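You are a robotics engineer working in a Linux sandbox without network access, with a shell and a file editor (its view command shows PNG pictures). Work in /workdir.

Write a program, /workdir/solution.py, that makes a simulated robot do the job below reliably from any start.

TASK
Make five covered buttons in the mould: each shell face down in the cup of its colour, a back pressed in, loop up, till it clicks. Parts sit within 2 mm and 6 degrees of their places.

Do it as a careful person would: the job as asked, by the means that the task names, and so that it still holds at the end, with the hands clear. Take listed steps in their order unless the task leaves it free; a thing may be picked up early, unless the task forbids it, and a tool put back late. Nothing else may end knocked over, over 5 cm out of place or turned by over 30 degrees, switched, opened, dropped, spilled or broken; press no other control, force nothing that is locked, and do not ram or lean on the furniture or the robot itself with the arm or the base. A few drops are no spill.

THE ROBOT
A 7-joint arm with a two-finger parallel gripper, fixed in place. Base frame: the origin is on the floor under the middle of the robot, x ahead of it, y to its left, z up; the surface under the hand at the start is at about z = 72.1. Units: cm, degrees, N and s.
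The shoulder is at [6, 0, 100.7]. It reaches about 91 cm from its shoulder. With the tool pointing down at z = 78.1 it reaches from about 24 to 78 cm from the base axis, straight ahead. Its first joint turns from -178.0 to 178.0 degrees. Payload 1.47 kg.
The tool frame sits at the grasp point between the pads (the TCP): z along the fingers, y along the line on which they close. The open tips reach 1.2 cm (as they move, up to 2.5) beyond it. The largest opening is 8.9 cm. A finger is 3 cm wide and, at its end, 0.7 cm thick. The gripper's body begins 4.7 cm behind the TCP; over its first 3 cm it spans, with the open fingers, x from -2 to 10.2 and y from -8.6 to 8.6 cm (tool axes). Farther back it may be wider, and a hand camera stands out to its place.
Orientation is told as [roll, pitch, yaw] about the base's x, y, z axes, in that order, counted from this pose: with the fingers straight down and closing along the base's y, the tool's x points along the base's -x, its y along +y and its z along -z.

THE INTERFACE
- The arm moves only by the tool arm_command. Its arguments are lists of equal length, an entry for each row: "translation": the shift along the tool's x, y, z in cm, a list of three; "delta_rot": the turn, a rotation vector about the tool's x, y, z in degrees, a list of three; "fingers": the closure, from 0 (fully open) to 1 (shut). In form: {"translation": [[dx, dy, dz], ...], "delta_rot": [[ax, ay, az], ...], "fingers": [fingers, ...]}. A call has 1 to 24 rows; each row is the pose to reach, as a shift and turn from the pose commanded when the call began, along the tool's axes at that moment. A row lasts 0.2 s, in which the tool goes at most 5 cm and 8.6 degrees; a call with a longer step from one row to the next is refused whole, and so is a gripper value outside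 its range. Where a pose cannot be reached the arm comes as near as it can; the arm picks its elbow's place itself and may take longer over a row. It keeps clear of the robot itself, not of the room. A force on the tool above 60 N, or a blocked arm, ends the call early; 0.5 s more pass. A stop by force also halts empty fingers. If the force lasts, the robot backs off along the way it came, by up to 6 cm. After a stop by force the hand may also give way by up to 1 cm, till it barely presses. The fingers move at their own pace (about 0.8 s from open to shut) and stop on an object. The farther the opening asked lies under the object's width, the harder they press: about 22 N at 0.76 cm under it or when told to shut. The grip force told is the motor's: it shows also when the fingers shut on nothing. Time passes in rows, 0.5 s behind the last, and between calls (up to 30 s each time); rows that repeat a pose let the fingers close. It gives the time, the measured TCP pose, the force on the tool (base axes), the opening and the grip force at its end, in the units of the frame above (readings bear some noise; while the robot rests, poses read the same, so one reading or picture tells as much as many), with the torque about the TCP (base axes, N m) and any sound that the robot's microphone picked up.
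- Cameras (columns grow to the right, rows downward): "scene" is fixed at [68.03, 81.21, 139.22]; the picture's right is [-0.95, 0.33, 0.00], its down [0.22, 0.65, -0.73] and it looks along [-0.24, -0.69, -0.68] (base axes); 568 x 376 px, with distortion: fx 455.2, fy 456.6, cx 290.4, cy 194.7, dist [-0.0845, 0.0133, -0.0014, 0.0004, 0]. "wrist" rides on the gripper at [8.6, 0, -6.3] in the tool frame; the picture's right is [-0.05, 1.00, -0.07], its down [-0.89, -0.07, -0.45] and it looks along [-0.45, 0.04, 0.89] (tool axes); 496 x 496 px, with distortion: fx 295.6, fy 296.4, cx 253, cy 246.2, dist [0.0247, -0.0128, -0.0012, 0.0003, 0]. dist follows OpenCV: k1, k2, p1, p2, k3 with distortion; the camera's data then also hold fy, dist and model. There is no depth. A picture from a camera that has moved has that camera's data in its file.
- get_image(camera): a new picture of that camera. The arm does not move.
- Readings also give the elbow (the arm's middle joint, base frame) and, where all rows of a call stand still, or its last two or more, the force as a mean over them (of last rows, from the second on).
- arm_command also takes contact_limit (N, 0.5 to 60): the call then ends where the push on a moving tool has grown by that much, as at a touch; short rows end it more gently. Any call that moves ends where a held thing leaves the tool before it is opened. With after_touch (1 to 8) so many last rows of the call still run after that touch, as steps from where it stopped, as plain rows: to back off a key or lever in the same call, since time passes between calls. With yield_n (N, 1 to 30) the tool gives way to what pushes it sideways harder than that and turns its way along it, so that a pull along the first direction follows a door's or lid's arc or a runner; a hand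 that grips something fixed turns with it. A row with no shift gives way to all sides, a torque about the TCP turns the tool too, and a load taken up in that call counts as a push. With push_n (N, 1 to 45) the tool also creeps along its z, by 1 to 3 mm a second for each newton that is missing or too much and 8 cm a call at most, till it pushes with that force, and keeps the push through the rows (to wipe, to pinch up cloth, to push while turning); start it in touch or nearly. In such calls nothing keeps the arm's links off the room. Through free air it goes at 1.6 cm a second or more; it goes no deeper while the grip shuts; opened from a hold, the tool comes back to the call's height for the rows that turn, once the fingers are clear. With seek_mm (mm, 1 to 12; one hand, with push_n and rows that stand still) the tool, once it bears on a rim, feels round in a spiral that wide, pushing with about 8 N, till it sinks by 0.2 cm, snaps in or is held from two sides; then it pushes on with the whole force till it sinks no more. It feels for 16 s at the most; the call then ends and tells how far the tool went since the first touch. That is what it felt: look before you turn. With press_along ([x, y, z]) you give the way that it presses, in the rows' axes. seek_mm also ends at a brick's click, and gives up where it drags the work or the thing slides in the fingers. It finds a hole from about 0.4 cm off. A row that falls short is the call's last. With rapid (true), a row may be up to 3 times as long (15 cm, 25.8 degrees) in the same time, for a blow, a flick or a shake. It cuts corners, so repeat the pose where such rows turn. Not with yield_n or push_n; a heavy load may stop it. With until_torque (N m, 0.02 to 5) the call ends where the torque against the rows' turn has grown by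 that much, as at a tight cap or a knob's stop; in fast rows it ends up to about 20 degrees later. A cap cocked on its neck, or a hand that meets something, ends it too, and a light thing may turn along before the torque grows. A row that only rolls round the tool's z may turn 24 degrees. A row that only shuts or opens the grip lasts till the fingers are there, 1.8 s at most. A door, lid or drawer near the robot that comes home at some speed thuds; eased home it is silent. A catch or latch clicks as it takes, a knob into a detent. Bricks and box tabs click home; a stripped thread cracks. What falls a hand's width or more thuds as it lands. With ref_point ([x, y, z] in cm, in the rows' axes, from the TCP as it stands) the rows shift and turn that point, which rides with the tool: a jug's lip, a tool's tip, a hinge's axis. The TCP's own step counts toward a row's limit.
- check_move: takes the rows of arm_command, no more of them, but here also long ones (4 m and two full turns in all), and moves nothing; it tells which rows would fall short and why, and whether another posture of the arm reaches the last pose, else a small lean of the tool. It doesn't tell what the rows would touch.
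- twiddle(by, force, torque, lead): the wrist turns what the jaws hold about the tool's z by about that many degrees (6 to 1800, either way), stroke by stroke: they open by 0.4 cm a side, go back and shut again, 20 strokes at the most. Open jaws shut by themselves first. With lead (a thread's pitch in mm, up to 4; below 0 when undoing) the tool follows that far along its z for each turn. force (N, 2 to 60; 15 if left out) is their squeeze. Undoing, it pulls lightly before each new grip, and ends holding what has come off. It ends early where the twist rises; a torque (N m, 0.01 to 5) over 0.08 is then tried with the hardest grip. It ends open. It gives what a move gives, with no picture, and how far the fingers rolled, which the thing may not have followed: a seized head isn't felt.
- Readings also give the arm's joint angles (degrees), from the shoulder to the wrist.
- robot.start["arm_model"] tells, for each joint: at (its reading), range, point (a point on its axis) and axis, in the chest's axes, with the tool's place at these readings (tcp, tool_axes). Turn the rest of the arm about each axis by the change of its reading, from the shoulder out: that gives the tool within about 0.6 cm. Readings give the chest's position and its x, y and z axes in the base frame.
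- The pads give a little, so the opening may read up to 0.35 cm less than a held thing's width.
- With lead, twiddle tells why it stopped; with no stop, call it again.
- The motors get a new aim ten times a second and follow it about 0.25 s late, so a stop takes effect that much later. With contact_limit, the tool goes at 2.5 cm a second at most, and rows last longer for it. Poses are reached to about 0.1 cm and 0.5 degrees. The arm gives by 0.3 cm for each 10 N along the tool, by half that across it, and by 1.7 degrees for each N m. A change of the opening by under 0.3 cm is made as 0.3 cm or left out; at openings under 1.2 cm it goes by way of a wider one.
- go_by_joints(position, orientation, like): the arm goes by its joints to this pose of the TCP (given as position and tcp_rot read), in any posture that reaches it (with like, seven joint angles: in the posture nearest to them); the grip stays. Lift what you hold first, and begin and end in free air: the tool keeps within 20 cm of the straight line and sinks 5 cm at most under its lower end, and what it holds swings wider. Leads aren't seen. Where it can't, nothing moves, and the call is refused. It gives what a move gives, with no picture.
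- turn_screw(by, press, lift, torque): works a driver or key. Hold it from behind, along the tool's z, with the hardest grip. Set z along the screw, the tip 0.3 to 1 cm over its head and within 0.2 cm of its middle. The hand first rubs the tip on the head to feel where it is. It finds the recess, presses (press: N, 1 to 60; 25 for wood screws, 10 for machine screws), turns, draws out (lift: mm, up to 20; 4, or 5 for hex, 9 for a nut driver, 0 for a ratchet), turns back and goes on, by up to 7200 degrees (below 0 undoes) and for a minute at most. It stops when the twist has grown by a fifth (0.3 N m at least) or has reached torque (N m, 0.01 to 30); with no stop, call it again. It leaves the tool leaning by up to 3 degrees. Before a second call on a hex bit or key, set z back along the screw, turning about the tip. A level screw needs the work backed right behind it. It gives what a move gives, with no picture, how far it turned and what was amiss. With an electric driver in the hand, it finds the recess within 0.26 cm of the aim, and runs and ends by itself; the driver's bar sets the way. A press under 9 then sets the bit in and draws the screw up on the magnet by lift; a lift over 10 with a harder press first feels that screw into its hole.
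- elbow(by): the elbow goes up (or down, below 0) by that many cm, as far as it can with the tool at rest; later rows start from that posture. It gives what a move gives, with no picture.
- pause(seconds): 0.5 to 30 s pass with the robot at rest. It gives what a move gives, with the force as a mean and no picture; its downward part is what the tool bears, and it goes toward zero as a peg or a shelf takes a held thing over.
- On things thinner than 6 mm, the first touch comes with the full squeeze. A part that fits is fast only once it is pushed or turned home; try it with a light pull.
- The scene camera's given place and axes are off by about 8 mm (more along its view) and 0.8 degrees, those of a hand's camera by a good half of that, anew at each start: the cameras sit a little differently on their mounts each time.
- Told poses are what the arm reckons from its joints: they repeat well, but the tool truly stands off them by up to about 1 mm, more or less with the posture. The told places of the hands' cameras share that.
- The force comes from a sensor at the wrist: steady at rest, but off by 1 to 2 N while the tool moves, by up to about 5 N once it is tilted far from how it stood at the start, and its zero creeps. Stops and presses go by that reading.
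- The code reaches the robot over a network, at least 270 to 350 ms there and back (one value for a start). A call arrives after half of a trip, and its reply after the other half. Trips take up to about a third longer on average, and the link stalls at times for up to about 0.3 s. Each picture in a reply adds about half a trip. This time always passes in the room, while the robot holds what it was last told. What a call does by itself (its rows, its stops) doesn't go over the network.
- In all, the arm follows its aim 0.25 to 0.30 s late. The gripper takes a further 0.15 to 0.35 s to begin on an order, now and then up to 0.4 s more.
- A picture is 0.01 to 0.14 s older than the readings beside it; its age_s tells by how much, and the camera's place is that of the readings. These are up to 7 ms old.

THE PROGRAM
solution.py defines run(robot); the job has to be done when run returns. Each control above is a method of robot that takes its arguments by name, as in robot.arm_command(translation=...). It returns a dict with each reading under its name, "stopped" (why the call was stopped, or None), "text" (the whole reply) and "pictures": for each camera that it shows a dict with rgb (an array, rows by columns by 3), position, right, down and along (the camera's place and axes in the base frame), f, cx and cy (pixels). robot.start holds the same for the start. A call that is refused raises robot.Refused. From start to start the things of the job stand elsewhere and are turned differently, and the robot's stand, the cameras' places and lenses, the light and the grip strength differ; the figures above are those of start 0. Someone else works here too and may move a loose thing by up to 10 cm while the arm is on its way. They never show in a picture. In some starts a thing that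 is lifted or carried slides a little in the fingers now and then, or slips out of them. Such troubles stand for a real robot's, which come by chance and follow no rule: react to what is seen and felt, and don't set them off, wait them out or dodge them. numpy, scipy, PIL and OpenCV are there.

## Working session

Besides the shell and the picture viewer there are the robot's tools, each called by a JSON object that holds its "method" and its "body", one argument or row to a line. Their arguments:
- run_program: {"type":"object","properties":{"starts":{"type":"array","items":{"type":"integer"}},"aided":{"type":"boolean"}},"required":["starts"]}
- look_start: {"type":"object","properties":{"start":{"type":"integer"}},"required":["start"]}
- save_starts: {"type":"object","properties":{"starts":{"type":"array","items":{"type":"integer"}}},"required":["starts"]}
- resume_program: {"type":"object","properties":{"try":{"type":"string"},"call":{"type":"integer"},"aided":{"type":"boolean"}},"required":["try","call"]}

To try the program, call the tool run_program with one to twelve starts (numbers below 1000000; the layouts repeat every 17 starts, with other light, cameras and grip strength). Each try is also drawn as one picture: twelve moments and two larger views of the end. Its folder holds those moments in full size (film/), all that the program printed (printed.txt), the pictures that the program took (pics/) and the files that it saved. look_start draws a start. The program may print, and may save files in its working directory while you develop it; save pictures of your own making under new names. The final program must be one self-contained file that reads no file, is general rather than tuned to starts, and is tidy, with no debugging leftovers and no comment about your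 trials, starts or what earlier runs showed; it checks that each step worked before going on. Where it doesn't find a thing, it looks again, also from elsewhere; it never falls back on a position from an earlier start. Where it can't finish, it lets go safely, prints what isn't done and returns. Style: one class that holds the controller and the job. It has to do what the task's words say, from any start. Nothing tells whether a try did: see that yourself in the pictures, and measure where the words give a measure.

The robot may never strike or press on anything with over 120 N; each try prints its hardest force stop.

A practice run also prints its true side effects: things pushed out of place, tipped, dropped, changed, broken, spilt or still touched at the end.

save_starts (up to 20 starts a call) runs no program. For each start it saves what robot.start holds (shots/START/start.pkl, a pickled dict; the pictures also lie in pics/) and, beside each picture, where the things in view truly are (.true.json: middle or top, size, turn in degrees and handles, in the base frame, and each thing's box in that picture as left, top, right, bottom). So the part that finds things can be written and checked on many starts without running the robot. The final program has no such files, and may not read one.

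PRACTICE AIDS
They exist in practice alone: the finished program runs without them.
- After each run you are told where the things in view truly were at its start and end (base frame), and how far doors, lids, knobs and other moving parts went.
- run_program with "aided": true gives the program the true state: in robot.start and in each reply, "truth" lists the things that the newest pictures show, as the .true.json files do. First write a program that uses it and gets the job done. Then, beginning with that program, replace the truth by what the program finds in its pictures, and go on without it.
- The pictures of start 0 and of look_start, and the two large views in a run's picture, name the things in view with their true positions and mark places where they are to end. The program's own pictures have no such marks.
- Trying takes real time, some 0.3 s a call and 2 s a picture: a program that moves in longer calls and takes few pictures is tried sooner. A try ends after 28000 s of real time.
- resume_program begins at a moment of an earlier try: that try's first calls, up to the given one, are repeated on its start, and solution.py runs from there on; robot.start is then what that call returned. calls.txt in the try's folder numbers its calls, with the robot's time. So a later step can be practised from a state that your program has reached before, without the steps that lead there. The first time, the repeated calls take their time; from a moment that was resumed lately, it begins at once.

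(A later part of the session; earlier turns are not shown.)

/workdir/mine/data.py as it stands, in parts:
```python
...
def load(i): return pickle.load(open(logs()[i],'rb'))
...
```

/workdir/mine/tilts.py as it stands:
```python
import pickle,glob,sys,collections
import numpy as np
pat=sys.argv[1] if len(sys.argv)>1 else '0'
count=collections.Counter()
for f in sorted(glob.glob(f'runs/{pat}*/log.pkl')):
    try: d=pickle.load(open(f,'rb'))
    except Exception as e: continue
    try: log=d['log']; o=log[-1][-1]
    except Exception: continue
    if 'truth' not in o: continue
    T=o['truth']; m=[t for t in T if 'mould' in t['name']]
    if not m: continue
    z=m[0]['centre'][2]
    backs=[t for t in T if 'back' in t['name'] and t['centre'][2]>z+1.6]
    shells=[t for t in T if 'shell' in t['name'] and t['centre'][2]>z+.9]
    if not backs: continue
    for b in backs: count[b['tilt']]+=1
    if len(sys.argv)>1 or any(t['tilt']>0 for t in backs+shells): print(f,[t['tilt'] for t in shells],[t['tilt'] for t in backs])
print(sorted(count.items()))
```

{"method": "run_program", "body": {
  "starts": [147,136,137,138,139,140,141,142,143,144,145,146],
  "aided": true
}}

```text
start 147: the program ran to its end; ended at 416 s after 212 calls; force stops 0; side effects: none; picture: runs/039_start147/film.png
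truly, at the start (base frame, cm): red button shell middle [34.2, 55.7, 72.1], turned 118.0 degrees; green button shell middle [42.5, 18.2, 72.1], turned 0.0 degrees; blue button shell middle [51.8, 48.5, 72.1], turned 43.0 degrees; yellow button shell middle [50.7, 5.5, 72.1], turned -26.0 degrees; pink button shell middle [48.2, 38.8, 72.1], turned 58.0 degrees; large button back middle [48.0, 18.6, 72.3], turned 103.0 degrees; large button back middle [59.5, 0.0, 72.3], turned 10.0 degrees; large button back middle [70.0, 0.4, 72.3], turned -106.0 degrees; small button back middle [62.5, 7.8, 72.3], turned 78.0 degrees; small button back middle [65.9, 10.4, 72.3], turned -116.0 degrees; button mould middle [56.5, 23.7, 72.7], turned -65.0 degrees; lint roller middle [66.1, 36.2, 82.4], turned 137.0 degrees; grey button shell middle [34.1, 36.4, 72.1], turned -176.0 degrees
truly, at the end (base frame, cm): red button shell middle [56.5, 30.0, 73.8], turned 38.0 degrees; green button shell middle [58.9, 24.8, 73.8], turned 22.0 degrees; blue button shell middle [61.3, 19.6, 73.8], turned 12.0 degrees; yellow button shell middle [52.7, 25.2, 73.8], turned -4.0 degrees; pink button shell middle [55.1, 19.9, 73.8], turned 37.0 degrees; large button back middle [56.5, 30.0, 74.6], turned 95.0 degrees; large button back middle [58.9, 24.8, 74.6], turned 14.0 degrees; large button back middle [61.3, 19.6, 74.6], turned -89.0 degrees; small button back middle [55.1, 19.9, 74.6], turned 94.0 degrees; small button back middle [52.7, 25.2, 74.6], turned -99.0 degrees; button mould middle [56.5, 23.7, 72.7], turned -65.0 degrees; lint roller middle [66.1, 36.2, 82.4], turned 137.0 degrees; grey button shell middle [34.1, 36.4, 72.1], turned -176.0 degrees; small green basket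 middle [89.5, 7.4, 74.5], turned 119.0 degrees
Trouble: the fingers missed the part

start 136: the program ran to its end; ended at 472 s after 227 calls; force stops 0; side effects: none; picture: runs/039_start136/film.png
truly, at the start (base frame, cm): red button shell middle [59.7, 2.6, 72.7], turned -14.0 degrees; green button shell middle [51.5, 8.7, 72.7], turned -134.0 degrees; blue button shell middle [46.9, 16.5, 72.7], turned 132.0 degrees; yellow button shell middle [80.0, -2.7, 72.7], turned -27.0 degrees; pink button shell middle [42.5, 39.3, 72.7], turned 126.0 degrees; large button back middle [51.1, 48.0, 72.9], turned -22.0 degrees; large button back middle [43.2, 30.9, 72.9], turned 33.0 degrees; large button back middle [63.0, -5.6, 72.9], turned 10.0 degrees; small button back middle [66.8, 9.8, 72.9], turned 168.0 degrees; small button back middle [79.4, 21.8, 72.9], turned 168.0 degrees; grey button shell middle [37.0, 33.0, 72.7], turned 117.0 degrees; button mould middle [59.8, 20.6, 73.3], turned -48.0 degrees
truly, at the end (base frame, cm): red button shell middle [57.9, 26.8, 74.4], turned -138.0 degrees; green button shell middle [61.8, 22.4, 74.4], turned -122.0 degrees; blue button shell middle [65.7, 18.0, 74.4], turned 125.0 degrees; yellow button shell middle [55.5, 20.8, 74.4], turned -3.0 degrees; pink button shell middle [59.5, 16.4, 74.4], turned 96.0 degrees; large button back middle [61.8, 22.4, 75.3], turned -60.0 degrees; large button back middle [57.9, 26.8, 75.3], turned 7.0 degrees; large button back middle [65.7, 18.0, 75.3], turned 34.0 degrees; small button back middle [55.5, 20.8, 75.3], turned -179.0 degrees; small button back middle [59.5, 16.4, 75.3], turned 156.0 degrees; button mould middle [59.8, 20.6,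 73.3], turned -48.0 degrees; lint roller middle [68.3, 35.6, 74.6], turned 87.0 degrees; grey button shell middle [37.0, 33.0, 72.7], turned 117.0 degrees; small green basket middle [92.9, 6.7, 74.9], turned 124.0 degrees

start 137: the program ran to its end; ended at 498 s after 237 calls; force stops 0; side effects: none; picture: runs/039_start137/film.png
truly, at the start (base frame, cm): red button shell middle [47.6, 10.7, 72.6], turned 171.0 degrees; green button shell middle [56.5, 1.2, 72.6], turned 81.0 degrees; blue button shell middle [45.4, 59.3, 72.6], turned -119.0 degrees; yellow button shell middle [41.3, 18.1, 72.6], turned 121.0 degrees; pink button shell middle [39.6, 59.7, 72.6], turned -16.0 degrees; large button back middle [67.7, 8.4, 72.8], turned -155.0 degrees; large button back middle [36.7, 35.9, 72.8], turned 70.0 degrees; large button back middle [52.0, 5.9, 72.8], turned 21.0 degrees; small button back middle [69.1, 26.6, 72.8], turned 84.0 degrees; small button back middle [44.7, 41.5, 72.8], turned -137.0 degrees; grey button shell middle [30.0, 42.5, 72.6], turned 171.0 degrees; lint roller middle [56.4, 51.2, 82.7], turned 104.0 degrees; button mould middle [50.9, 28.9, 73.3], turned -46.0 degrees
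truly, at the end (base frame, cm): red button shell middle [48.6, 35.2, 74.4], turned -164.0 degrees; green button shell middle [52.9, 30.8, 74.4], turned 113.0 degrees; blue button shell middle [57.1, 26.5, 74.4], turned -75.0 degrees; yellow button shell middle [46.6, 29.0, 74.4], turned 129.0 degrees; pink button shell middle [50.8, 24.7, 74.4], turned 25.0 degrees; large button back middle [57.1, 26.5, 75.3], turned -93.0 degrees; large button back middle [48.6, 35.2, 75.3], turned 54.0 degrees; large button back middle [52.9, 30.8, 75.3], turned 47.0 degrees; small button back middle [46.6, 29.0, 75.3], turned 97.0 degrees; small button back middle [50.8, 24.7, 75.3], turned -179.0 degrees; button mould middle [50.9, 28.9, 73.3], turned -46.0 degrees; lint roller middle [56.4, 51.2, 82.7], turned 104.0 degrees; grey button shell middle [30.0, 42.5, 72.6], turned 171.0 degrees; small green basket middle [82.6, 5.1, 74.8], turned 121.0 degrees

start 138: the program ran to its end; ended at 589 s after 273 calls; force stops 0; side effects: none; picture: runs/039_start138/film.png
truly, at the start (base frame, cm): red button shell middle [30.4, 62.1, 72.9], turned -172.0 degrees; green button shell middle [33.3, 39.5, 72.9], turned -120.0 degrees; blue button shell middle [42.9, 34.0, 72.9], turned 101.0 degrees; yellow button shell middle [10.8, 54.7, 72.9], turned -172.0 degrees; pink button shell middle [24.8, 63.5, 72.9], turned 115.0 degrees; large button back middle [63.3, 31.9, 73.2], turned 66.0 degrees; large button back middle [65.7, 50.9, 73.2], turned 147.0 degrees; large button back middle [36.1, 76.1, 73.2], turned -72.0 degrees; small button back middle [59.8, 46.5, 73.2], turned -62.0 degrees; small button back middle [26.6, 43.2, 73.2], turned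 -64.0 degrees; button mould middle [44.1, 47.5, 73.6], turned -27.0 degrees; grey button shell middle [21.3, 51.6, 72.9], turned 90.0 degrees; lint roller middle [48.4, 64.4, 74.9], turned 131.0 degrees
truly, at the end (base frame, cm): red button shell middle [40.2, 52.3, 74.6], turned 178.0 degrees; green button shell middle [45.3, 49.8, 74.6], turned -126.0 degrees; blue button shell middle [50.4, 47.3, 74.6], turned 108.0 degrees; yellow button shell middle [40.2, 46.1, 74.6], turned 158.0 degrees; pink button shell middle [45.3, 43.6, 74.6], turned 91.0 degrees; large button back middle [40.2, 52.3, 75.5], turned 93.0 degrees; large button back middle [50.4, 47.3, 75.5], turned 179.0 degrees; large button back middle [45.3, 49.8, 75.5], turned -112.0 degrees; small button back middle [40.2, 46.1, 75.5], turned -57.0 degrees; small button back middle [45.3, 43.6, 75.5], turned -78.0 degrees; button mould middle [44.1, 47.4, 73.6], turned -27.0 degrees; lint roller middle [48.4, 64.4, 74.9], turned 131.0 degrees; grey button shell middle [21.3, 51.6, 72.9], turned 90.0 degrees
Trouble: the part slipped out of the fingers
Trouble: the part slipped out of the fingers
Trouble: the part slipped out of the fingers

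start 139: the program ran to its end; ended at 497 s after 238 calls; force stops 0; side effects: none; picture: runs/039_start139/film.png
truly, at the start (base frame, cm): red button shell middle [24.7, 44.9, 72.6], turned 37.0 degrees; green button shell middle [58.7, 36.6, 72.6], turned -178.0 degrees; blue button shell middle [77.5, 27.9, 72.6], turned 177.0 degrees; yellow button shell middle [46.8, 67.5, 72.6], turned -34.0 degrees; pink button shell middle [34.3, 33.3, 72.6], turned 105.0 degrees; large button back middle [72.5, 25.6, 72.8], turned 135.0 degrees; large button back middle [58.1, 27.4, 72.8], turned 31.0 degrees; large button back middle [61.1, 43.1, 72.8], turned -59.0 degrees; small button back middle [41.4, 30.9, 72.8], turned 157.0 degrees; small button back middle [31.8, 54.1, 72.8], turned -12.0 degrees; grey button shell middle [21.2, 50.8, 72.6], turned 133.0 degrees; lint roller middle [45.0, 59.8, 82.4], turned 157.0 degrees; button mould middle [46.5, 45.3, 73.2], turned -3.0 degrees
truly, at the end (base frame, cm): red button shell middle [40.9, 48.3, 74.3], turned 24.0 degrees; green button shell middle [46.6, 48.0, 74.3], turned 171.0 degrees; blue button shell middle [52.2, 47.7, 74.3], turned -130.0 degrees; yellow button shell middle [43.4, 42.6, 74.3], turned -59.0 degrees; pink button shell middle [49.1, 42.3, 74.3], turned 101.0 degrees; large button back middle [52.2, 47.7, 75.1], turned 134.0 degrees; large button back middle [46.6, 48.0, 75.1], turned 35.0 degrees; large button back middle [40.9, 48.3, 75.1], turned -42.0 degrees; small button back middle [43.4, 42.6, 75.1], turned 164.0 degrees; small button back middle [49.1, 42.3, 75.1], turned -34.0 degrees; button mould middle [46.5, 45.3, 73.2], turned -3.0 degrees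; lint roller middle [45.0, 59.8, 82.4], turned 157.0 degrees; grey button shell middle [21.2, 50.8, 72.6], turned 133.0 degrees; small green basket middle [81.9, 41.5, 75.1], turned 173.0 degrees
Trouble: the part slipped out of the fingers

start 140: the program ran to its end; ended at 411 s after 198 calls; force stops 0; side effects: none; picture: runs/039_start140/film.png
truly, at the start (base frame, cm): red button shell middle [62.6, 15.1, 71.5], turned -77.0 degrees; green button shell middle [39.8, 42.5, 71.5], turned 171.0 degrees; blue button shell middle [32.0, 31.3, 71.5], turned -27.0 degrees; yellow button shell middle [75.2, 7.5, 71.5], turned 128.0 degrees; pink button shell middle [33.5, 54.4, 71.5], turned -11.0 degrees; large button back middle [41.7, 21.2, 71.8], turned 46.0 degrees; large button back middle [32.8, 46.4, 71.8], turned -138.0 degrees; large button back middle [67.4, 30.7, 71.8], turned -146.0 degrees; small button back middle [49.2, 12.5, 71.8], turned 149.0 degrees; small button back middle [31.0, 36.9, 71.8], turned 114.0 degrees; button mould middle [49.6, 31.9, 72.2], turned -23.0 degrees; grey button shell middle [25.2, 38.3, 71.5], turned 154.0 degrees
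truly, at the end (base frame, cm): red button shell middle [45.4, 36.6, 73.2], turned -50.0 degrees; green button shell middle [50.6, 34.3, 73.2], turned 158.0 degrees; blue button shell middle [55.8, 32.2, 73.2], turned -45.0 degrees; yellow button shell middle [46.0, 30.4, 73.2], turned 156.0 degrees; pink button shell middle [51.1, 28.2, 73.2], turned -43.0 degrees; large button back middle [45.4, 36.6, 74.1], turned 57.0 degrees; large button back middle [50.6, 34.3, 74.1], turned -163.0 degrees; large button back middle [55.8, 32.2, 74.1], turned -140.0 degrees; small button back middle [46.0, 30.4, 74.1], turned 169.0 degrees; small button back middle [51.1, 28.2, 74.1], turned 90.0 degrees; button mould middle [49.6, 31.9, 72.2], turned -23.0 degrees; lint roller middle [56.6, 49.1, 73.8], turned 143.0 degrees; grey button shell middle [25.2, 38.3, 71.5], turned 154.0 degrees; small green basket middle [81.9, 21.5, 73.9], turned 170.0 degrees

start 141: the program ran to its end; ended at 524 s after 260 calls; force stops 0; side effects: none; picture: runs/039_start141/film.png
truly, at the start (base frame, cm): red button shell middle [37.1, 30.2, 73.5], turned -143.0 degrees; green button shell middle [43.4, 45.1, 73.5], turned -4.0 degrees; blue button shell middle [37.8, 50.0, 73.5], turned 40.0 degrees; yellow button shell middle [64.7, 11.3, 73.5], turned -36.0 degrees; pink button shell middle [33.1, 20.8, 73.5], turned 114.0 degrees; large button back middle [72.1, -4.1, 73.8], turned 179.0 degrees; large button back middle [28.1, 44.3, 73.8], turned 68.0 degrees; large button back middle [54.8, 4.9, 73.8], turned 3.0 degrees; small button back middle [51.5, -0.3, 73.8], turned -123.0 degrees; small button back middle [73.1, 1.6, 73.8], turned -46.0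 degrees; grey button shell middle [29.0, 32.5, 73.5], turned 98.0 degrees; button mould middle [52.8, 22.0, 74.2], turned -102.0 degrees; lint roller middle [60.5, 38.6, 75.5], turned 151.0 degrees
truly, at the end (base frame, cm): red button shell middle [56.8, 27.2, 75.3], turned -159.0 degrees; green button shell middle [55.5, 21.4, 75.3], turned -32.0 degrees; blue button shell middle [54.2, 15.5, 75.3], turned 18.0 degrees; yellow button shell middle [50.5, 25.5, 75.3], turned -17.0 degrees; pink button shell middle [49.2, 19.7, 75.3], turned 100.0 degrees; large button back middle [54.2, 15.5, 76.2], turned -131.0 degrees; large button back middle [55.5, 21.4, 76.2], turned 53.0 degrees; large button back middle [56.8, 27.2, 76.2], turned 26.0 degrees; small button back middle [50.5, 25.5, 76.2], turned -92.0 degrees; small button back middle [49.2, 19.7, 76.2], turned -66.0 degrees; button mould middle [52.8, 22.0, 74.2], turned -102.0 degrees; lint roller middle [60.5, 38.6, 75.5], turned 151.0 degrees; grey button shell middle [29.0, 32.5, 73.5], turned 98.0 degrees; small green basket middle [89.0, 3.7, 75.9], turned 135.0 degrees
Trouble: the part slipped out of the fingers

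start 142: the program ran to its end; ended at 444 s after 211 calls; force stops 0; side effects: none; picture: runs/039_start142/film.png
truly, at the start (base frame, cm): red button shell middle [21.9, 47.0, 73.3], turned 127.0 degrees; green button shell middle [40.8, 12.4, 73.3], turned -112.0 degrees; blue button shell middle [30.3, 57.0, 73.3], turned 148.0 degrees; yellow button shell middle [50.4, 29.8, 73.3], turned 133.0 degrees; pink button shell middle [26.6, 25.1, 73.3], turned -10.0 degrees; large button back middle [21.5, 40.1, 73.6], turned 156.0 degrees; large button back middle [43.6, 7.8, 73.6], turned -135.0 degrees; large button back middle [19.6, 54.1, 73.6], turned -5.0 degrees; small button back middle [48.1, 18.6, 73.6], turned -84.0 degrees; small button back middle [39.8, 60.0, 73.6], turned -19.0 degrees; grey button shell middle [13.7, 44.4, 73.3], turned 161.0 degrees; button mould middle [36.2, 35.2, 74.0], turned -73.0 degrees; lint roller middle [46.1, 47.3, 75.2], turned 145.0 degrees
truly, at the end (base frame, cm): red button shell middle [37.1, 41.7, 75.1], turned 122.0 degrees; green button shell middle [38.9, 36.0, 75.1], turned -71.0 degrees; blue button shell middle [40.6, 30.2, 75.1], turned 123.0 degrees; yellow button shell middle [32.5, 37.1, 75.1], turned 154.0 degrees; pink button shell middle [34.2, 31.4, 75.1], turned -17.0 degrees; large button back middle [37.1, 41.7, 76.0], turned 131.0 degrees; large button back middle [38.9, 36.0, 76.0], turned -122.0 degrees; large button back middle [40.6, 30.2, 76.0], turned -40.0 degrees; small button back middle [32.5, 37.1, 76.0], turned -54.0 degrees; small button back middle [34.2, 31.4, 76.0], turned -33.0 degrees; button mould middle [36.2, 35.2, 74.0], turned -73.0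 degrees; lint roller middle [46.1, 47.3, 75.2], turned 145.0 degrees; grey button shell middle [13.7, 44.4, 73.3], turned 161.0 degrees; small green basket middle [68.3, 21.8, 76.0], turned 111.0 degrees

start 143: the program ran to its end; ended at 710 s after 339 calls; force stops 0; side effects: none; picture: runs/039_start143/film.png
truly, at the start (base frame, cm): red button shell middle [20.1, 50.6, 72.5], turned 58.0 degrees; green button shell middle [57.8, 52.1, 72.5], turned 82.0 degrees; blue button shell middle [51.4, 38.6, 72.5], turned 47.0 degrees; yellow button shell middle [47.1, 31.6, 72.5], turned -139.0 degrees; pink button shell middle [27.9, 77.9, 72.5], turned -67.0 degrees; large button back middle [60.0, 25.3, 72.8], turned -154.0 degrees; large button back middle [24.5, 44.4, 72.8], turned 61.0 degrees; large button back middle [18.1, 70.6, 72.8], turned 55.0 degrees; small button back middle [41.8, 36.5, 72.8], turned -12.0 degrees; small button back middle [57.8, 29.9, 72.8], turned 41.0 degrees; button mould middle [40.3, 50.5, 73.2], turned -17.0 degrees; grey button shell middle [15.1, 57.2, 72.5], turned -167.0 degrees
truly, at the end (base frame, cm): red button shell middle [35.0, 55.2, 74.4], turned 67.0 degrees; green button shell middle [41.1, 53.3, 74.4], turned -35.0 degrees; blue button shell middle [47.3, 51.5, 74.4], turned 58.0 degrees; yellow button shell middle [36.3, 48.4, 74.4], turned -179.0 degrees; pink button shell middle [42.4, 46.5, 74.4], turned -11.0 degrees; large button back middle [47.3, 51.5, 75.4], turned -104.0 degrees; large button back middle [35.0, 55.2, 75.4], turned -148.0 degrees; large button back middle [41.1, 53.3, 75.4], turned -111.0 degrees; small button back middle [36.3, 48.4, 75.4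], turned 8.0 degrees; small button back middle [42.4, 46.5, 75.4], turned 112.0 degrees; button mould middle [40.3, 50.5, 73.2], turned -17.0 degrees; lint roller middle [39.7, 64.8, 74.6], turned 149.0 degrees; grey button shell middle [15.1, 57.2, 72.5], turned -167.0 degrees; small green basket middle [70.5, 44.2, 74.9], turned 166.0 degrees
Trouble: the part did not come to rest on its seat
Trouble: the part slipped out of the fingers
Trouble: the part did not come to rest on its seat

start 144: the program ran to its end; ended at 462 s after 224 calls; force stops 0; side effects: none; picture: runs/039_start144/film.png
truly, at the start (base frame, cm): red button shell middle [46.4, 8.5, 71.7], turned 131.0 degrees; green button shell middle [59.4, 13.9, 71.7], turned -12.0 degrees; blue button shell middle [37.6, 41.0, 71.7], turned 128.0 degrees; yellow button shell middle [28.7, 26.2, 71.7], turned 126.0 degrees; pink button shell middle [36.4, 21.8, 71.7], turned 118.0 degrees; large button back middle [60.7, -8.3, 72.0], turned 103.0 degrees; large button back middle [38.3, 54.9, 72.0], turned -46.0 degrees; large button back middle [29.4, 49.2, 72.0], turned -139.0 degrees; small button back middle [55.9, 17.1, 72.0], turned 111.0 degrees; small button back middle [71.2, 4.1, 72.0], turned 139.0 degrees
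truly, at the end (base frame, cm): red button shell middle [46.7, 32.5, 73.4], turned 160.0 degrees; green button shell middle [49.3, 27.6, 73.4], turned 8.0 degrees; blue button shell middle [52.1, 22.6, 73.4], turned 104.0 degrees; yellow button shell middle [43.3, 27.4, 73.4], turned 115.0 degrees; pink button shell middle [46.0, 22.5, 73.4], turned 112.0 degrees; large button back middle [52.1, 22.6, 74.2], turned 138.0 degrees; large button back middle [49.3, 27.6, 74.2], turned -50.0 degrees; large button back middle [46.7, 32.5, 74.2], turned -165.0 degrees; small button back middle [43.3, 27.4, 74.2], turned 127.0 degrees; small button back middle [46.0, 22.5, 74.2], turned -175.0 degrees; button mould middle [47.1, 26.3, 72.4], turned -61.0 degrees; lint roller middle [50.0, 45.8, 73.6], turned 159.0 degrees; grey button shell middle [22.6, 35.2, 71.7], turned 116.0 degrees; small green basket middle [81.5, 10.8, 74.1], turned 148.0 degrees

start 145: the program ran to its end; ended at 587 s after 286 calls; force stops 0; side effects: none; picture: runs/039_start145/film.png
truly, at the start (base frame, cm): red button shell middle [39.8, 50.0, 71.5], turned -143.0 degrees; green button shell middle [56.5, 19.9, 71.5], turned -52.0 degrees; blue button shell middle [67.1, 7.2, 71.5], turned 137.0 degrees; yellow button shell middle [37.2, 32.2, 71.5], turned -128.0 degrees; pink button shell middle [33.2, 64.5, 71.5], turned -45.0 degrees; large button back middle [23.5, 52.9, 71.8], turned -114.0 degrees; large button back middle [43.5, 23.5, 71.8], turned 92.0 degrees; large button back middle [62.6, 18.8, 71.8], turned -124.0 degrees; small button back middle [42.2, 60.3, 71.8], turned -4.0 degrees; small button back middle [65.4, 28.7, 71.8], turned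 144.0 degrees; button mould middle [49.5, 38.0, 72.2], turned -65.0 degrees; grey button shell middle [29.3, 49.3, 71.5], turned 100.0 degrees; lint roller middle [58.1, 56.7, 73.5], turned -177.0 degrees
truly, at the end (base frame, cm): red button shell middle [49.4, 44.5, 73.3], turned -154.0 degrees; green button shell middle [52.0, 39.2, 73.3], turned -29.0 degrees; blue button shell middle [54.5, 33.9, 73.3], turned 166.0 degrees; yellow button shell middle [45.6, 39.4, 73.3], turned -117.0 degrees; pink button shell middle [48.1, 34.1, 73.3], turned -50.0 degrees; large button back middle [52.0, 39.2, 74.2], turned -141.0 degrees; large button back middle [49.4, 44.5, 74.2], turned 108.0 degrees; large button back middle [54.5, 33.9, 74.2], turned -108.0 degrees; small button back middle [48.1, 34.1, 74.2], turned -32.0 degrees; small button back middle [45.6, 39.4, 74.2], turned 5.0 degrees; button mould middle [49.5, 38.0, 72.2], turned -65.0 degrees; lint roller middle [58.1, 56.7, 73.5], turned -177.0 degrees; grey button shell middle [29.3, 49.3, 71.5], turned 100.0 degrees; small green basket middle [85.3, 20.4, 74.2], turned 130.0 degrees
Trouble: the fingers missed the part
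Trouble: the part slipped out of the fingers
Trouble: the part slipped out of the fingers
Trouble: the part slipped out of the fingers

start 146: the program crashed; ended at 710 s after 323 calls; force stops 0; side effects: the hand isn't clear of cb red; picture: runs/039_start146/film.png
truly, at the start (base frame, cm): red button shell middle [65.4, 21.9, 71.8], turned 179.0 degrees; green button shell middle [27.0, 49.3, 71.8], turned 167.0 degrees; blue button shell middle [28.8, 29.3, 71.8], turned 167.0 degrees; yellow button shell middle [13.2, 45.2, 71.8], turned 4.0 degrees; pink button shell middle [71.1, 31.9, 71.8], turned -121.0 degrees; large button back middle [59.4, 24.3, 72.1], turned -68.0 degrees; large button back middle [38.3, 45.6, 72.1], turned 123.0 degrees; large button back middle [45.7, 13.9, 72.1], turned -30.0 degrees; small button back middle [63.1, 29.7, 72.1], turned 72.0 degrees; small button back middle [62.7, 10.8, 72.1], turned -98.0 degrees; grey button shell middle [23.9, 36.3, 71.8], turned 166.0 degrees; lint roller middle [52.1, 44.8, 73.7], turned 117.0 degrees; button mould middle [46.2, 30.0, 72.5], turned -26.0 degrees
truly, at the end (base frame, cm): 
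Trouble: the fingers missed the part
Trouble: the fingers missed the part
Trouble: the fingers missed the part
Trouble: the fingers missed the part
Trouble: the fingers missed the part
Trouble: the fingers missed the part
Trouble: the fingers missed the part
Trouble: the fingers missed the part
Trouble: the fingers missed the part
Trouble: the fingers missed the part
Trouble: the fingers missed the part
Trouble: the fingers missed the part
Trouble: the fingers missed the part
Trouble: the fingers missed the part
Trouble: the fingers missed the part
Trouble: the fingers missed the part
Trouble: the fingers missed the part
Trouble: the fingers missed the part
Trouble: the fingers missed the part
Trouble: the fingers missed the part
Trouble: the fingers missed the part
Traceback (most recent call last):
  File "solution.py", line 1614, in run
    try: J.work()
         ~~~~~~^^
  File "solution.py", line 1513, in work
    self.make_buttons()
    ~~~~~~~~~~~~~~~~~^^
  File "solution.py", line 1495, in make_buttons
    failures[cup] += not self.attempt(lambda: self.advance(cup, failures[cup]))
                         ~~~~~~~~~~~~^^^^^^^^^^^^^^^^^^^^^^^^^^^^^^^^^^^^^^^^^^
  File "solution.py", line 1553, in attempt
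    if sum('TROUBLE' in n and 'purpose' not in n for n in NOTES) > LIMIT: raise KeyError('enough')
                                                                          ^^^^^^^^^^^^^^^^^^^^^^^^
KeyError: 'enough'
```

```bash
cd /workdir && cp mine/final_v3.py solution.py; head -60 runs/039_start146/notes.txt | cut -c1-330; python3 mine/tilts.py 039
```

```text
c26 p12 t38 calibrate 7 12 [-0.10 -0.14 -0.17 -0.15 -0.54 0.25 71.59 46.40 29.85 334.03 0.99]
c26 p12 t38 stock [[back large None [59.58 24.17] 1.00] [back small None [63.32 29.60] 1.00] [back large None [45.93 13.76] 1.00] [shell large red [65.55 21.80] 1.00] [back small None [62.87 10.75] 1.00] [shell small pink [71.24 31.79] 1.00] [shell small yellow [13.39 45.30] 1.00] [shell large green [27.15 49.35] 1.00] [shell la
c34 p16 t61 calibrate 12 16 [-0.29 -0.17 0.14 -0.28 -0.53 0.07 71.38 46.21 29.93 334.14 0.98]
c34 p16 t61 best [32.21 35.93 71.38 130.00 0.00] 0.11
c35 p16 t65 elbow 2.19 [7.70 22.50 29.80 120.10 -16.70 41.40 -118.00]
c38 p16 t73 table 72.25 [0.70 0.10 1.10]
c39 p16 t74 calibrate 12 16 [-0.21 0.52 -0.68 0.33 -0.56 0.16 72.25 46.20 29.91 334.05 0.99]
c39 p16 t74 stock [[back large None [59.34 24.22] 1.00] [back small None [63.08 29.66] 1.00] [back large None [45.68 13.85] 1.00] [shell large red [65.27 21.89] 1.00] [back small None [62.61 10.87] 1.00] [shell small pink [70.92 31.79] 1.00] [shell small yellow [13.20 45.13] 1.00] [shell large green [26.92 49.19] 1.00] [shell la
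c40 p16 t82 STEP 0 False
c40 p16 t82 best [65.57 21.05 73.28 89.74 -35.00] 0.99
c40 p16 t82 plan rim [65.57 21.05 73.28 89.74 -35.00] shift -0.70 0.00 lift 0.00 hold 0.47 False 0.62 [-0.57 0.00 -0.82]
c42 p17 t87 seen [65.27 21.89 72.25] [[back small None [62.90 30.34] 0.93 0.06] [back large None [59.17 25.00] 1.00 0.10] [shell large red [65.19 22.51] 0.50 0.14] [back small None [62.43 12.02] 0.97 0.30] [shell small pink [70.85 32.52] 0.58 0.10]]
c44 p18 t91 seen [65.27 21.89 72.25] [[back large None [59.22 23.88] 1.00 0.13] [shell large red [65.19 21.47] 1.00 0.12] [back small None [62.54 10.43] 1.00 0.11] [shell small pink [70.95 31.51] 1.00 0.17] [back small None [62.95 29.33] 1.00 0.15]]
c44 p18 t91 best [65.77 20.79 73.28 110.07 -35.00] 1.10
c44 p18 t91 plan rim [65.77 20.79 73.28 110.07 -35.00] shift -0.70 0.00 lift 0.00 hold 0.47 False 0.62 [-0.57 0.00 -0.82]
c48 p18 t103 grip 2.85 3.75 [1.24 0.02 0.30] 0.10
c49 p18 t105 TROUBLE the fingers missed the part None
c50 p18 t106 STEP 0 False
c50 p18 t106 best [66.06 21.24 73.28 145.07 -35.00] 1.15
c50 p18 t106 plan rim [66.06 21.24 73.28 145.07 -35.00] shift -0.70 0.00 lift 0.00 hold 0.47 False 0.63 [-0.57 0.00 -0.82]
c52 p19 t109 seen [65.19 21.47 72.25] [[back large None [58.75 24.47] 1.00 0.07] [back small None [61.96 11.16] 1.00 0.19] [shell large red [64.85 22.04] 0.70 0.14]]
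c52 p19 t109 best [65.01 21.16 73.28 79.48 -35.00] 0.94
c52 p19 t109 plan rim [65.01 21.16 73.28 79.48 -35.00] shift -0.70 0.00 lift 0.00 hold 0.47 False 0.65 [-0.57 0.00 -0.82]
c56 p19 t121 grip 2.85 3.75 [1.39 0.00 0.30] 0.10
c57 p19 t123 TROUBLE the fingers missed the part None
c58 p19 t124 STEP 0 False
c58 p19 t124 best [66.06 21.24 73.28 145.07 -35.00] 1.15
c58 p19 t124 plan rim [66.06 21.24 73.28 145.07 -35.00] shift -0.70 0.00 lift 0.00 hold 0.47 False 0.63 [-0.57 0.00 -0.82]
c60 p20 t129 seen [65.19 21.47 72.25] [[back large None [58.70 24.46] 1.00 0.07] [back small None [61.90 11.19] 0.97 0.19] [shell large red [64.69 22.10] 0.60 0.14]]
c62 p21 t134 seen [65.19 21.47 72.25] [[shell large red [65.22 21.52] 1.00 0.12] [back large None [59.20 23.91] 1.00 0.13] [back small None [62.94 29.36] 1.00 0.15] [back small None [62.53 10.46] 1.00 0.11] [shell small pink [70.96 31.55] 1.00 0.17]]
c62 p21 t134 best [66.09 21.29 73.28 145.04 -35.00] 1.15
c62 p21 t134 plan rim [66.09 21.29 73.28 145.04 -35.00] shift -0.70 0.00 lift 0.00 hold 0.47 False 0.63 [-0.57 0.00 -0.82]
c66 p21 t147 grip 2.85 3.75 [1.30 0.02 0.35] 0.10
c67 p21 t149 TROUBLE the fingers missed the part None
c69 p22 t150 track [-0.05 0.00 0.03] 0.10
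c69 p22 t150 track [0.53 0.26 -0.94] 0.00
c71 p23 t154 track [-0.10 0.01 0.03] 0.88
c71 p23 t154 in cup shell []
c73 p24 t156 track [0.32 -0.01 -0.03] 0.87
c73 p24 t156 in cup shell []
c74 p24 t158 elbow 2.15 [20.60 30.40 23.20 90.20 -4.20 74.60 -148.30]
c76 p25 t161 track [0.27 -0.07 0.04] 0.85
c76 p25 t161 in cup shell []
c84 p29 t172 track [-0.12 0.03 -0.01] 0.90
c84 p29 t172 sight 5042 [[[31.43 37.05 0.25] 13.08 0.31] [[31.59 37.06 0.44] 15.79 0.30] [[43.98 37.05 1.08] 76.99 0.28]]
c92 p33 t190 track [0.01 -0.01 -0.28] 0.37
c92 p33 t190 track [-0.24 -0.26 -0.02] 0.91
c92 p33 t190 sight 5225 [[[41.92 34.92 1.70] 11.36 0.28] [[41.91 34.91 1.70] 11.88 0.27] [[41.89 34.89 1.70] 17.47 0.26]]
c92 p33 t190 STEP 0 False
c92 p33 t190 best [66.06 21.24 73.28 145.07 -35.00] 1.40
c92 p33 t190 plan rim [66.06 21.24 73.28 145.07 -35.00] shift -0.70 0.00 lift 0.00 hold 0.47 False 0.88 [-0.57 0.00 -0.82]
c94 p34 t208 seen [65.19 21.47 72.25] [[back large None [58.54 24.48] 0.30 0.07] [back small None [61.90 11.18] 1.00 0.19] [shell large red [64.77 22.06] 0.53 0.14]]
c96 p35 t213 seen [65.19 21.47 72.25] [[shell large red [65.22 21.52] 1.00 0.12] [back large None [59.20 23.90] 1.00 0.13] [shell small pink [70.96 31.54] 1.00 0.17] [back small None [62.94 29.35] 1.00 0.15] [back small None [62.52 10.44] 1.00 0.11]]
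c96 p35 t213 best [65.80 20.83 73.28 110.04 -35.00] 1.40
c96 p35 t213 plan rim [65.80 20.83 73.28 110.04 -35.00] shift -0.70 0.00 lift 0.00 hold 0.47 False 0.91 [-0.57 0.00 -0.82]
c100 p35 t226 grip 2.85 3.75 [1.24 0.03 0.30] 0.00
c101 p35 t227 TROUBLE the fingers missed the part None
c102 p35 t228 STEP 1 False
c102 p35 t228 best [26.92 49.19 72.77 88.05 0.00] 0.03
c102 p35 t228 plan rim [26.92 49.19 72.77 88.05 0.00] shift 0.00 0.00 lift 0.00 hold 0.47 True 0.03 [0.00 0.00 -1.00]
runs/039_start136/log.pkl [0, 0, 0, 0, 0] [0, 0, 0, 0, 0]
runs/039_start137/log.pkl [0, 0, 0, 0, 0] [0, 0, 0, 0, 0]
runs/039_start138/log.pkl [0, 0, 0, 0, 0] [0, 0, 0, 0, 0]
runs/039_start139/log.pkl [0, 0, 0, 0, 0] [0, 0, 0, 0, 0]
runs/039_start140/log.pkl [0, 0, 0, 0, 0] [0, 0, 0, 0, 0]
runs/039_start141/log.pkl [0, 0, 0, 0, 0] [0, 0, 0, 0, 0]
runs/039_start142/log.pkl [0, 0, 0, 0, 0] [0, 0, 0, 0, 0]
runs/039_start143/log.pkl [0, 0, 0, 0, 0] [0, 0, 0, 0, 0]
runs/039_start144/log.pkl [0, 0, 0, 0, 0] [0, 0, 0, 0, 0]
runs/039_start145/log.pkl [0, 0, 0, 0, 0] [0, 0, 0, 0, 0]
runs/039_start147/log.pkl [0, 0, 0, 0, 0] [0, 0, 0, 0, 0]
[(0, 55)]
```

View /workdir/runs/039_start146/film.png

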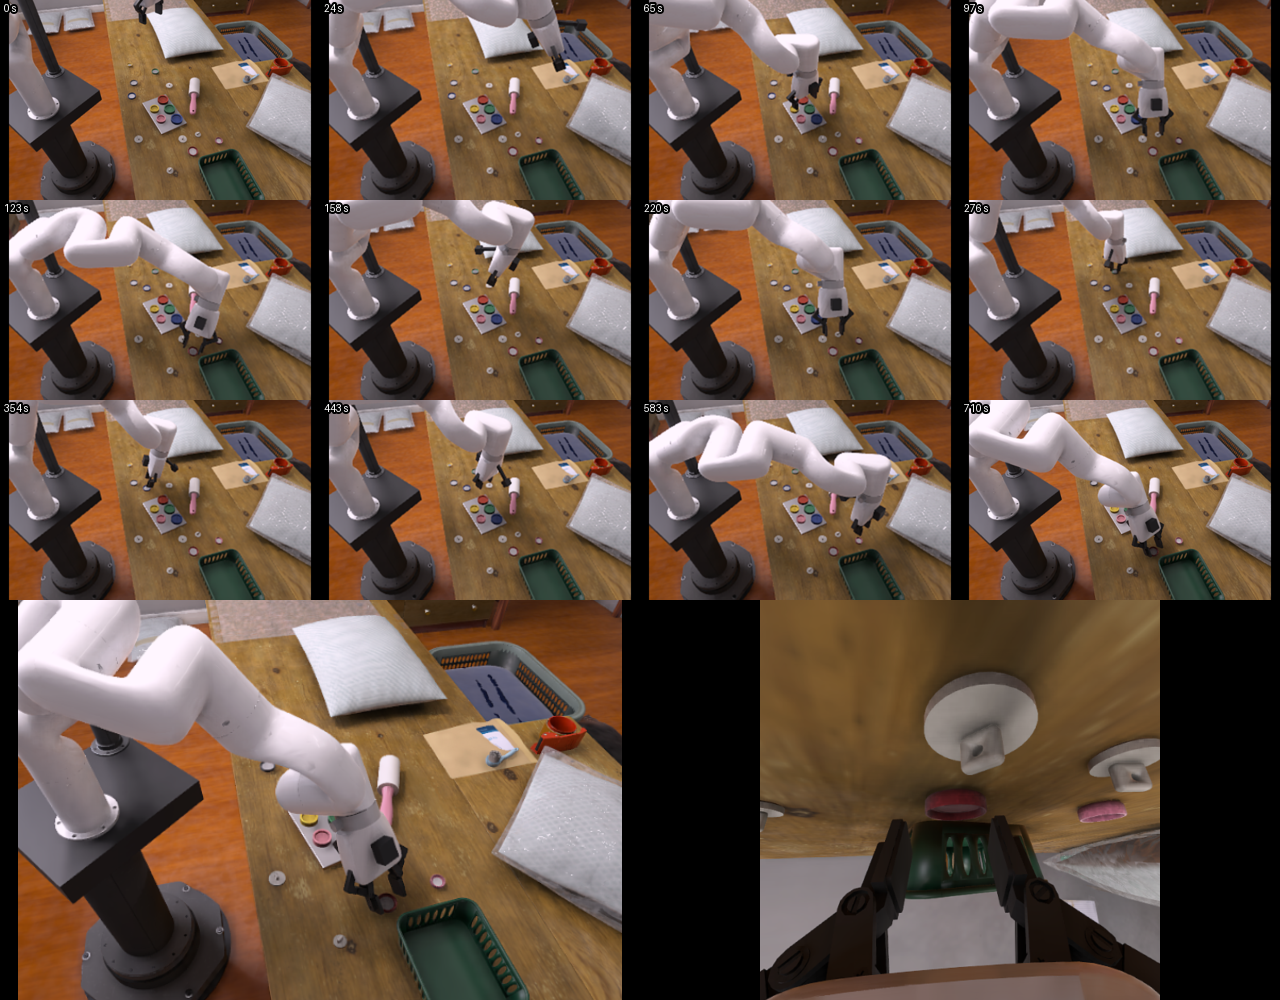

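```bash
cd /workdir && python3 - <<'EOF'
import pickle,glob,numpy as np
d=pickle.load(open('runs/039_start146/log.pkl','rb'))
for i in range(32,40):
    n,k,o=d['calls'][i]; print(i+1,n,{a:(b if a not in('translation','delta_rot','fingers') else (len(b),np.round(b[-1],2).tolist())) for a,b in k.items()}); print('   ',o['text'].replace('\n',' | ')[:700])
EOF
```

```text
33 arm_command {'translation': (16, [0.05, -0.07, 3.53]), 'delta_rot': (16, [0.31, -0.18, -120.25]), 'fingers': (16, 0.0)}
    time_s: 61.1 | position: [46.4, 29.89, 80.53] | tcp_rot: [0.0, -0.1, -13.6] | wrist_force: [0.4, 0.4, -0.1] | moment: [-0.05, 0.05, 0.01] | gripper_width: 8.87 | grasp_force: 0.0 | joint angles: [-3.3, 25.9, 41.5, 119.6, -25.0, 43.3, -112.4] | elbow: [22.52, 2.48, 125.37] | joints allow a turn about the tool's z of: [310.0, -80.0] | chest position: [0.0, 0.01, 100.71] | chest axes: [[1.0, 0.0, 0.0], [0.0, 1.0, 0.0], [0.0, 0.0, 1.0]]
34 get_image {'camera': 'wrist'}
    taken
35 elbow {'by': 2.1939578784778604}
    time_s: 65.3 | position: [46.41, 29.86, 80.52] | tcp_rot: [0.0, 0.0, -13.7] | wrist_force: [0.0, 0.0, 0.1] | moment: [0.0, 0.01, 0.0] | gripper_width: 8.87 | grasp_force: 0.0 | joint angles: [7.7, 22.5, 29.8, 120.1, -16.7, 41.4, -118.0] | elbow: [20.9, 4.61, 126.01] | chest position: [0.0, 0.01, 100.71] | chest axes: [[1.0, 0.0, 0.0], [0.0, 1.0, 0.0], [0.0, 0.0, 1.0]]
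36 arm_command {'translation': (4, [15.23, 2.53, 0.14]), 'delta_rot': (4, [0.0, 0.0, -17.58]), 'fingers': (4, 0.83)}
    time_s: 67.0 | position: [32.25, 35.93, 80.39] | tcp_rot: [-0.3, 0.2, 3.8] | wrist_force: [0.3, 0.2, -0.3] | moment: [-0.02, 0.03, 0.0] | gripper_width: 1.55 | grasp_force: 0.0 | joint angles: [13.6, 14.5, 40.0, 132.9, -15.6, 37.2, -118.5] | elbow: [16.1, 5.88, 128.09] | joints allow a turn about the tool's z of: [310.0, -90.0] | chest position: [0.01, 0.02, 100.71] | chest axes: [[1.0, 0.0, -0.0001], [0.0, 1.0, -0.0001], [0.0001, 0.0001, 1.0]]
37 arm_command {'translation': (11, [0.02, 0.03, 5.31]), 'delta_rot': (11, [-0.3, -0.2, -0.08]), 'fingers': (11, 0.83), 'contact_limit': 6.0}
    time_s: 70.2 | position: [32.2, 35.92, 75.09] | tcp_rot: [0.4, 0.2, 3.8] | wrist_force: [0.1, 0.2, 0.1] | moment: [-0.03, 0.02, 0.01] | gripper_width: 1.55 | grasp_force: 0.2 | joint angles: [18.1, 22.9, 33.7, 133.4, -25.2, 29.5, -111.9] | elbow: [19.72, 7.61, 126.01] | joints allow a turn about the tool's z of: [340.0, -90.0] | chest position: [0.0, 0.01, 100.71] | chest axes: [[1.0, 0.0, 0.0], [0.0, 1.0, 0.0], [0.0, 0.0, 1.0]]
38 arm_command {'translation': (17, [-0.02, 0.0, 1.36]), 'delta_rot': (17, [0.4, -0.2, -0.08]), 'fingers': (17, 0.83), 'contact_limit': 3.0}
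    time_s: 72.7 | position: [32.23, 35.98, 74.75] | tcp_rot: [0.0, -0.2, 3.8] | wrist_force: [0.7, 0.1, 1.1] | moment: [-0.03, 0.03, -0.01] | gripper_width: 1.52 | grasp_force: 0.1 | joint angles: [19.1, 23.5, 32.9, 133.0, -26.4, 29.4, -110.7] | elbow: [19.9, 7.8, 125.81] | joints allow a turn about the tool's z of: [340.0, -90.0] | chest position: [0.0, 0.01, 100.71] | chest axes: [[1.0, 0.0, 0.0], [0.0, 1.0, 0.0], [0.0, 0.0, 1.0]] | stopped in row 8: the force on the tool changed by as much as was asked; the commanded pose now lies on the row's line, as far along as the tool got
39 arm_command {'translation': (2, [-0.0, -0.05, -6.5]), 'delta_rot': (2, [-0.0, 0.2, -0.08]), 'fingers': (2, 0.83)}
    time_s: 74.1 | position: [32.13, 35.9, 81.18] | tcp_rot: [-0.1, 0.0, 4.3] | wrist_force: [0.0, -0.1, -0.1] | moment: [0.01, -0.01, -0.01] | gripper_width: 1.55 | grasp_force: 0.0 | joint angles: [12.3, 13.1, 41.6, 133.2, -14.3, 37.9, -119.9] | elbow: [15.47, 5.59, 128.4] | joints allow a turn about the tool's z of: [300.0, -90.0] | chest position: [0.0, 0.01, 100.71] | chest axes: [[1.0, 0.0, 0.0], [0.0, 1.0, 0.0], [0.0, 0.0, 1.0]]
40 arm_command {'translation': (1, [-0.0, -0.0, -0.07]), 'delta_rot': (1, [-0.1, -0.0, -0.0]), 'fingers': (1, 0.83)}
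    time_s: 82.2 | position: [32.12, 35.91, 81.34] | tcp_rot: [-0.1, 0.0, 4.3] | wrist_force: [-0.1, 0.2, -0.2] | moment: [-0.02, -0.01, 0.0] | gripper_width: 1.55 | grasp_force: 0.0 | joint angles: [12.2, 13.0, 41.6, 133.1, -14.0, 38.1, -120.0] | elbow: [15.4, 5.59, 128.42] | joints allow a turn about the tool's z of: [300.0, -90.0] | chest position: [0.0, 0.01, 100.71] | chest axes: [[1.0, 0.0, 0.0], [0.0, 1.0, 0.0], [0.0, 0.0, 1.0]]
```

```bash
cd /workdir && python3 - <<'EOF'
import pickle,glob,numpy as np,re
rows=[]
for f in sorted(glob.glob('runs/0[1-3]*/log.pkl')):
    d=pickle.load(open(f,'rb'))
    if not isinstance(d,dict) or 'calls' not in d: continue
    C=d['calls']; prev=None; first=True
    for i,(n,k,o) in enumerate(C):
        if n=='arm_command' and k.get('contact_limit')==3.0 and o['stopped']:
            F=np.array(o['wrist_force']); m=re.search(r'row (\d+)',o['stopped'])
            rows.append((f[5:-8],i+1,first,int(m.group(1)) if m else -1,*F,*prev['wrist_force'],o['gripper_width'])); first=False
        if 'wrist_force' in o: prev=o
A=np.array([r[2:] for r in rows],float)
np.set_printoptions(suppress=True,linewidth=200)
for sel,name in((A[:,0]==1,'table'),(A[:,0]==0,'other')):
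    print(name,sel.sum()); print(np.percentile(A[sel],[0,1,5,25,50,75,95,100],axis=0).round(2))
for r in rows:
    if r[3]<7: print(r[:4],np.array(r[4:]))
# camera's table vs felt
for f in sorted(glob.glob('runs/0[2-3]*/notes.txt')):
    L=open(f).read().split('\n'); c=[l for l in L if ' calibrate ' in l]; t=[l for l in L if re.match(r'c\d+ p\d+ t\d+ table',l)]
    if len(c)>=3 and t: print('%.2f'%(float(t[0].split()[4])-float(c[1].split('[')[1].split()[6])),end=' ')
EOF
```

```text
table 86
[[ 1.    2.   -0.8  -0.6  -0.3  -0.7  -0.7  -0.7   1.43]
 [ 1.    2.   -0.63 -0.6  -0.13 -0.62 -0.62 -0.53  1.44]
 [ 1.    2.   -0.5  -0.5   0.1  -0.48 -0.5  -0.3   1.45]
 [ 1.    4.   -0.1  -0.3   0.3  -0.1  -0.2   0.    1.48]
 [ 1.   17.    0.   -0.1   0.5   0.    0.    0.1   1.49]
 [ 1.   17.    0.2   0.    0.68  0.2   0.1   0.3   1.52]
 [ 1.   17.    0.4   0.28  1.    0.68  0.38  2.08  1.55]
 [ 1.   18.    0.9   0.4   1.3   1.2   0.5   3.2   1.56]]
other 963
[[ 0.    3.   -1.3  -2.3  -2.9  -1.2  -2.3  -3.1   0.  ]
 [ 0.    5.   -0.9  -1.24 -0.84 -0.84 -1.14 -1.1   0.35]
 [ 0.   13.   -0.6  -0.6  -0.3  -0.6  -0.5  -0.8   0.47]
 [ 0.   15.   -0.3  -0.2   0.2  -0.2  -0.2  -0.3   0.48]
 [ 0.   16.    0.    0.    0.4   0.    0.    0.    2.68]
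 [ 0.   17.    0.2   0.2   0.7   0.2   0.2   0.2   3.55]
 [ 0.   18.    0.7   0.6   1.2   0.6   0.5   0.6   3.8 ]
 [ 0.   20.    2.1   2.3   5.6   2.5   2.    2.6   4.04]]
('011_start36', 40, True, 3) [ 0.3  -0.3   0.7  -0.1  -0.3   1.9   1.49]
('011_start41', 40, True, 2) [-0.5  -0.3   0.5  -0.5  -0.1   0.2   1.49]
('011_start50', 40, True, 2) [-0.1  -0.6   1.3  -0.5  -0.5   2.5   1.48]
('012_start42', 38, True, 3) [-0.1   0.1   0.6  -0.2  -0.1   2.1   1.48]
('013_start1', 39, True, 4) [-0.3   0.4   1.   -0.7   0.4   1.7   1.47]
('013_start13', 39, True, 4) [ 0.6   0.2   0.3   0.4  -0.1   0.    1.56]
('013_start5', 38, True, 4) [0.1  0.   0.6  0.2  0.   0.6  1.48]
('013_start7', 39, True, 3) [-0.4  -0.2   0.6   0.1   0.2   0.5   1.52]
('013_start9', 40, True, 2) [ 0.1  -0.4   0.4   0.2  -0.3   0.1   1.52]
('014_start11', 44, False, 3) [ 0.2   0.2   0.4   0.    0.1  -0.2   0.53]
('014_start11', 61, False, 5) [-0.2  -0.2   0.4   0.    0.1  -0.2   0.53]
('014_start11', 78, False, 5) [ 0.1   0.    0.5   0.2   0.2  -0.1   0.53]
('015_start11', 44, False, 5) [ 0.2  -0.2   0.7   0.2  -0.1  -0.2   0.53]
('015_start11', 59, False, 5) [-0.1   0.3   0.4   0.2   0.2   0.    0.53]
('015_start11', 74, False, 5) [-0.2   0.1   0.4   0.    0.    0.    0.53]
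('015_start11', 89, False, 5) [-0.5  -0.3   0.8   0.    0.1  -0.1   0.53]
('015_start11', 104, False, 4) [-0.3   0.    0.4  -0.4   0.2  -0.1   0.53]
('015_start11', 128, False, 4) [-0.5   0.4   0.4  -0.7   0.    0.    0.53]
('015_start11', 135, False, 4) [-0.5   0.4   0.3  -0.5   0.4   0.1   0.53]
('015_start11', 148, False, 4) [-0.7   0.1   1.1  -0.6   0.5   0.1   0.53]
('015_start11', 155, False, 4) [-0.4   0.4   1.1  -0.7   0.    2.6   0.53]
('015_start11', 167, False, 6) [-0.7   0.5   1.2  -0.7   0.5   0.5   0.53]
('016_start57', 39, True, 4) [ 0.4  -0.3   0.2   0.   -0.5   0.5   1.52]
('017_start59', 339, False, 4) [-0.3  0.8  0.3 -0.1  0.8  0.4  0. ]
('017_start60', 39, True, 2) [ 0.1   0.    0.7  -0.4  -0.4   2.6   1.54]
('017_start61', 40, True, 4) [-0.1   0.    0.1  -0.1  -0.1  -0.1   1.52]
('018_start38', 39, True, 2) [-0.1  -0.2   0.6  -0.1   0.    0.3   1.47]
('018_start65', 39, True, 3) [-0.1  -0.2   0.4   0.1   0.1   0.    1.48]
('018_start67', 39, True, 2) [-0.1  -0.1   0.4  -0.1   0.    0.1   1.48]
('021_start54', 41, True, 4) [ 0.   -0.2   0.9  -0.3  -0.3   2.1   1.47]
('021_start73', 39, True, 3) [ 0.3  -0.5   1.1   1.2  -0.6   1.9   1.48]
('021_start74', 38, True, 3) [0.1  0.   0.4  0.2  0.1  0.4  1.48]
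('023_start107', 39, True, 4) [-0.2  -0.5   0.4   0.1  -0.5   0.1   1.53]
('027_start102', 40, True, 3) [ 0.2  -0.6   0.9   0.   -0.5   1.7   1.54]
('027_start107', 39, True, 4) [-0.2  -0.4   0.6   0.2  -0.1   0.3   1.53]
('028_start107', 39, True, 4) [-0.1  -0.4   1.   -0.6  -0.5   2.    1.53]
('039_start136', 40, True, 3) [ 0.3  -0.3   0.3   0.3  -0.1  -0.2   1.45]
('039_start138', 40, True, 2) [-0.3   0.1   1.   -0.3   0.5   3.2   1.48]
0.02 -0.07 0.08 -0.06 -0.02 0.00 -0.14 0.03 -0.07 0.17 -0.06 -0.01 -0.08 0.21 -0.13 0.00 -0.02 0.03 -0.06 0.02 0.10 0.04 -0.11 0.04 0.08 -0.12 -0.04 0.07 0.01 0.04 0.01 0.09 0.87 -0.02 
```

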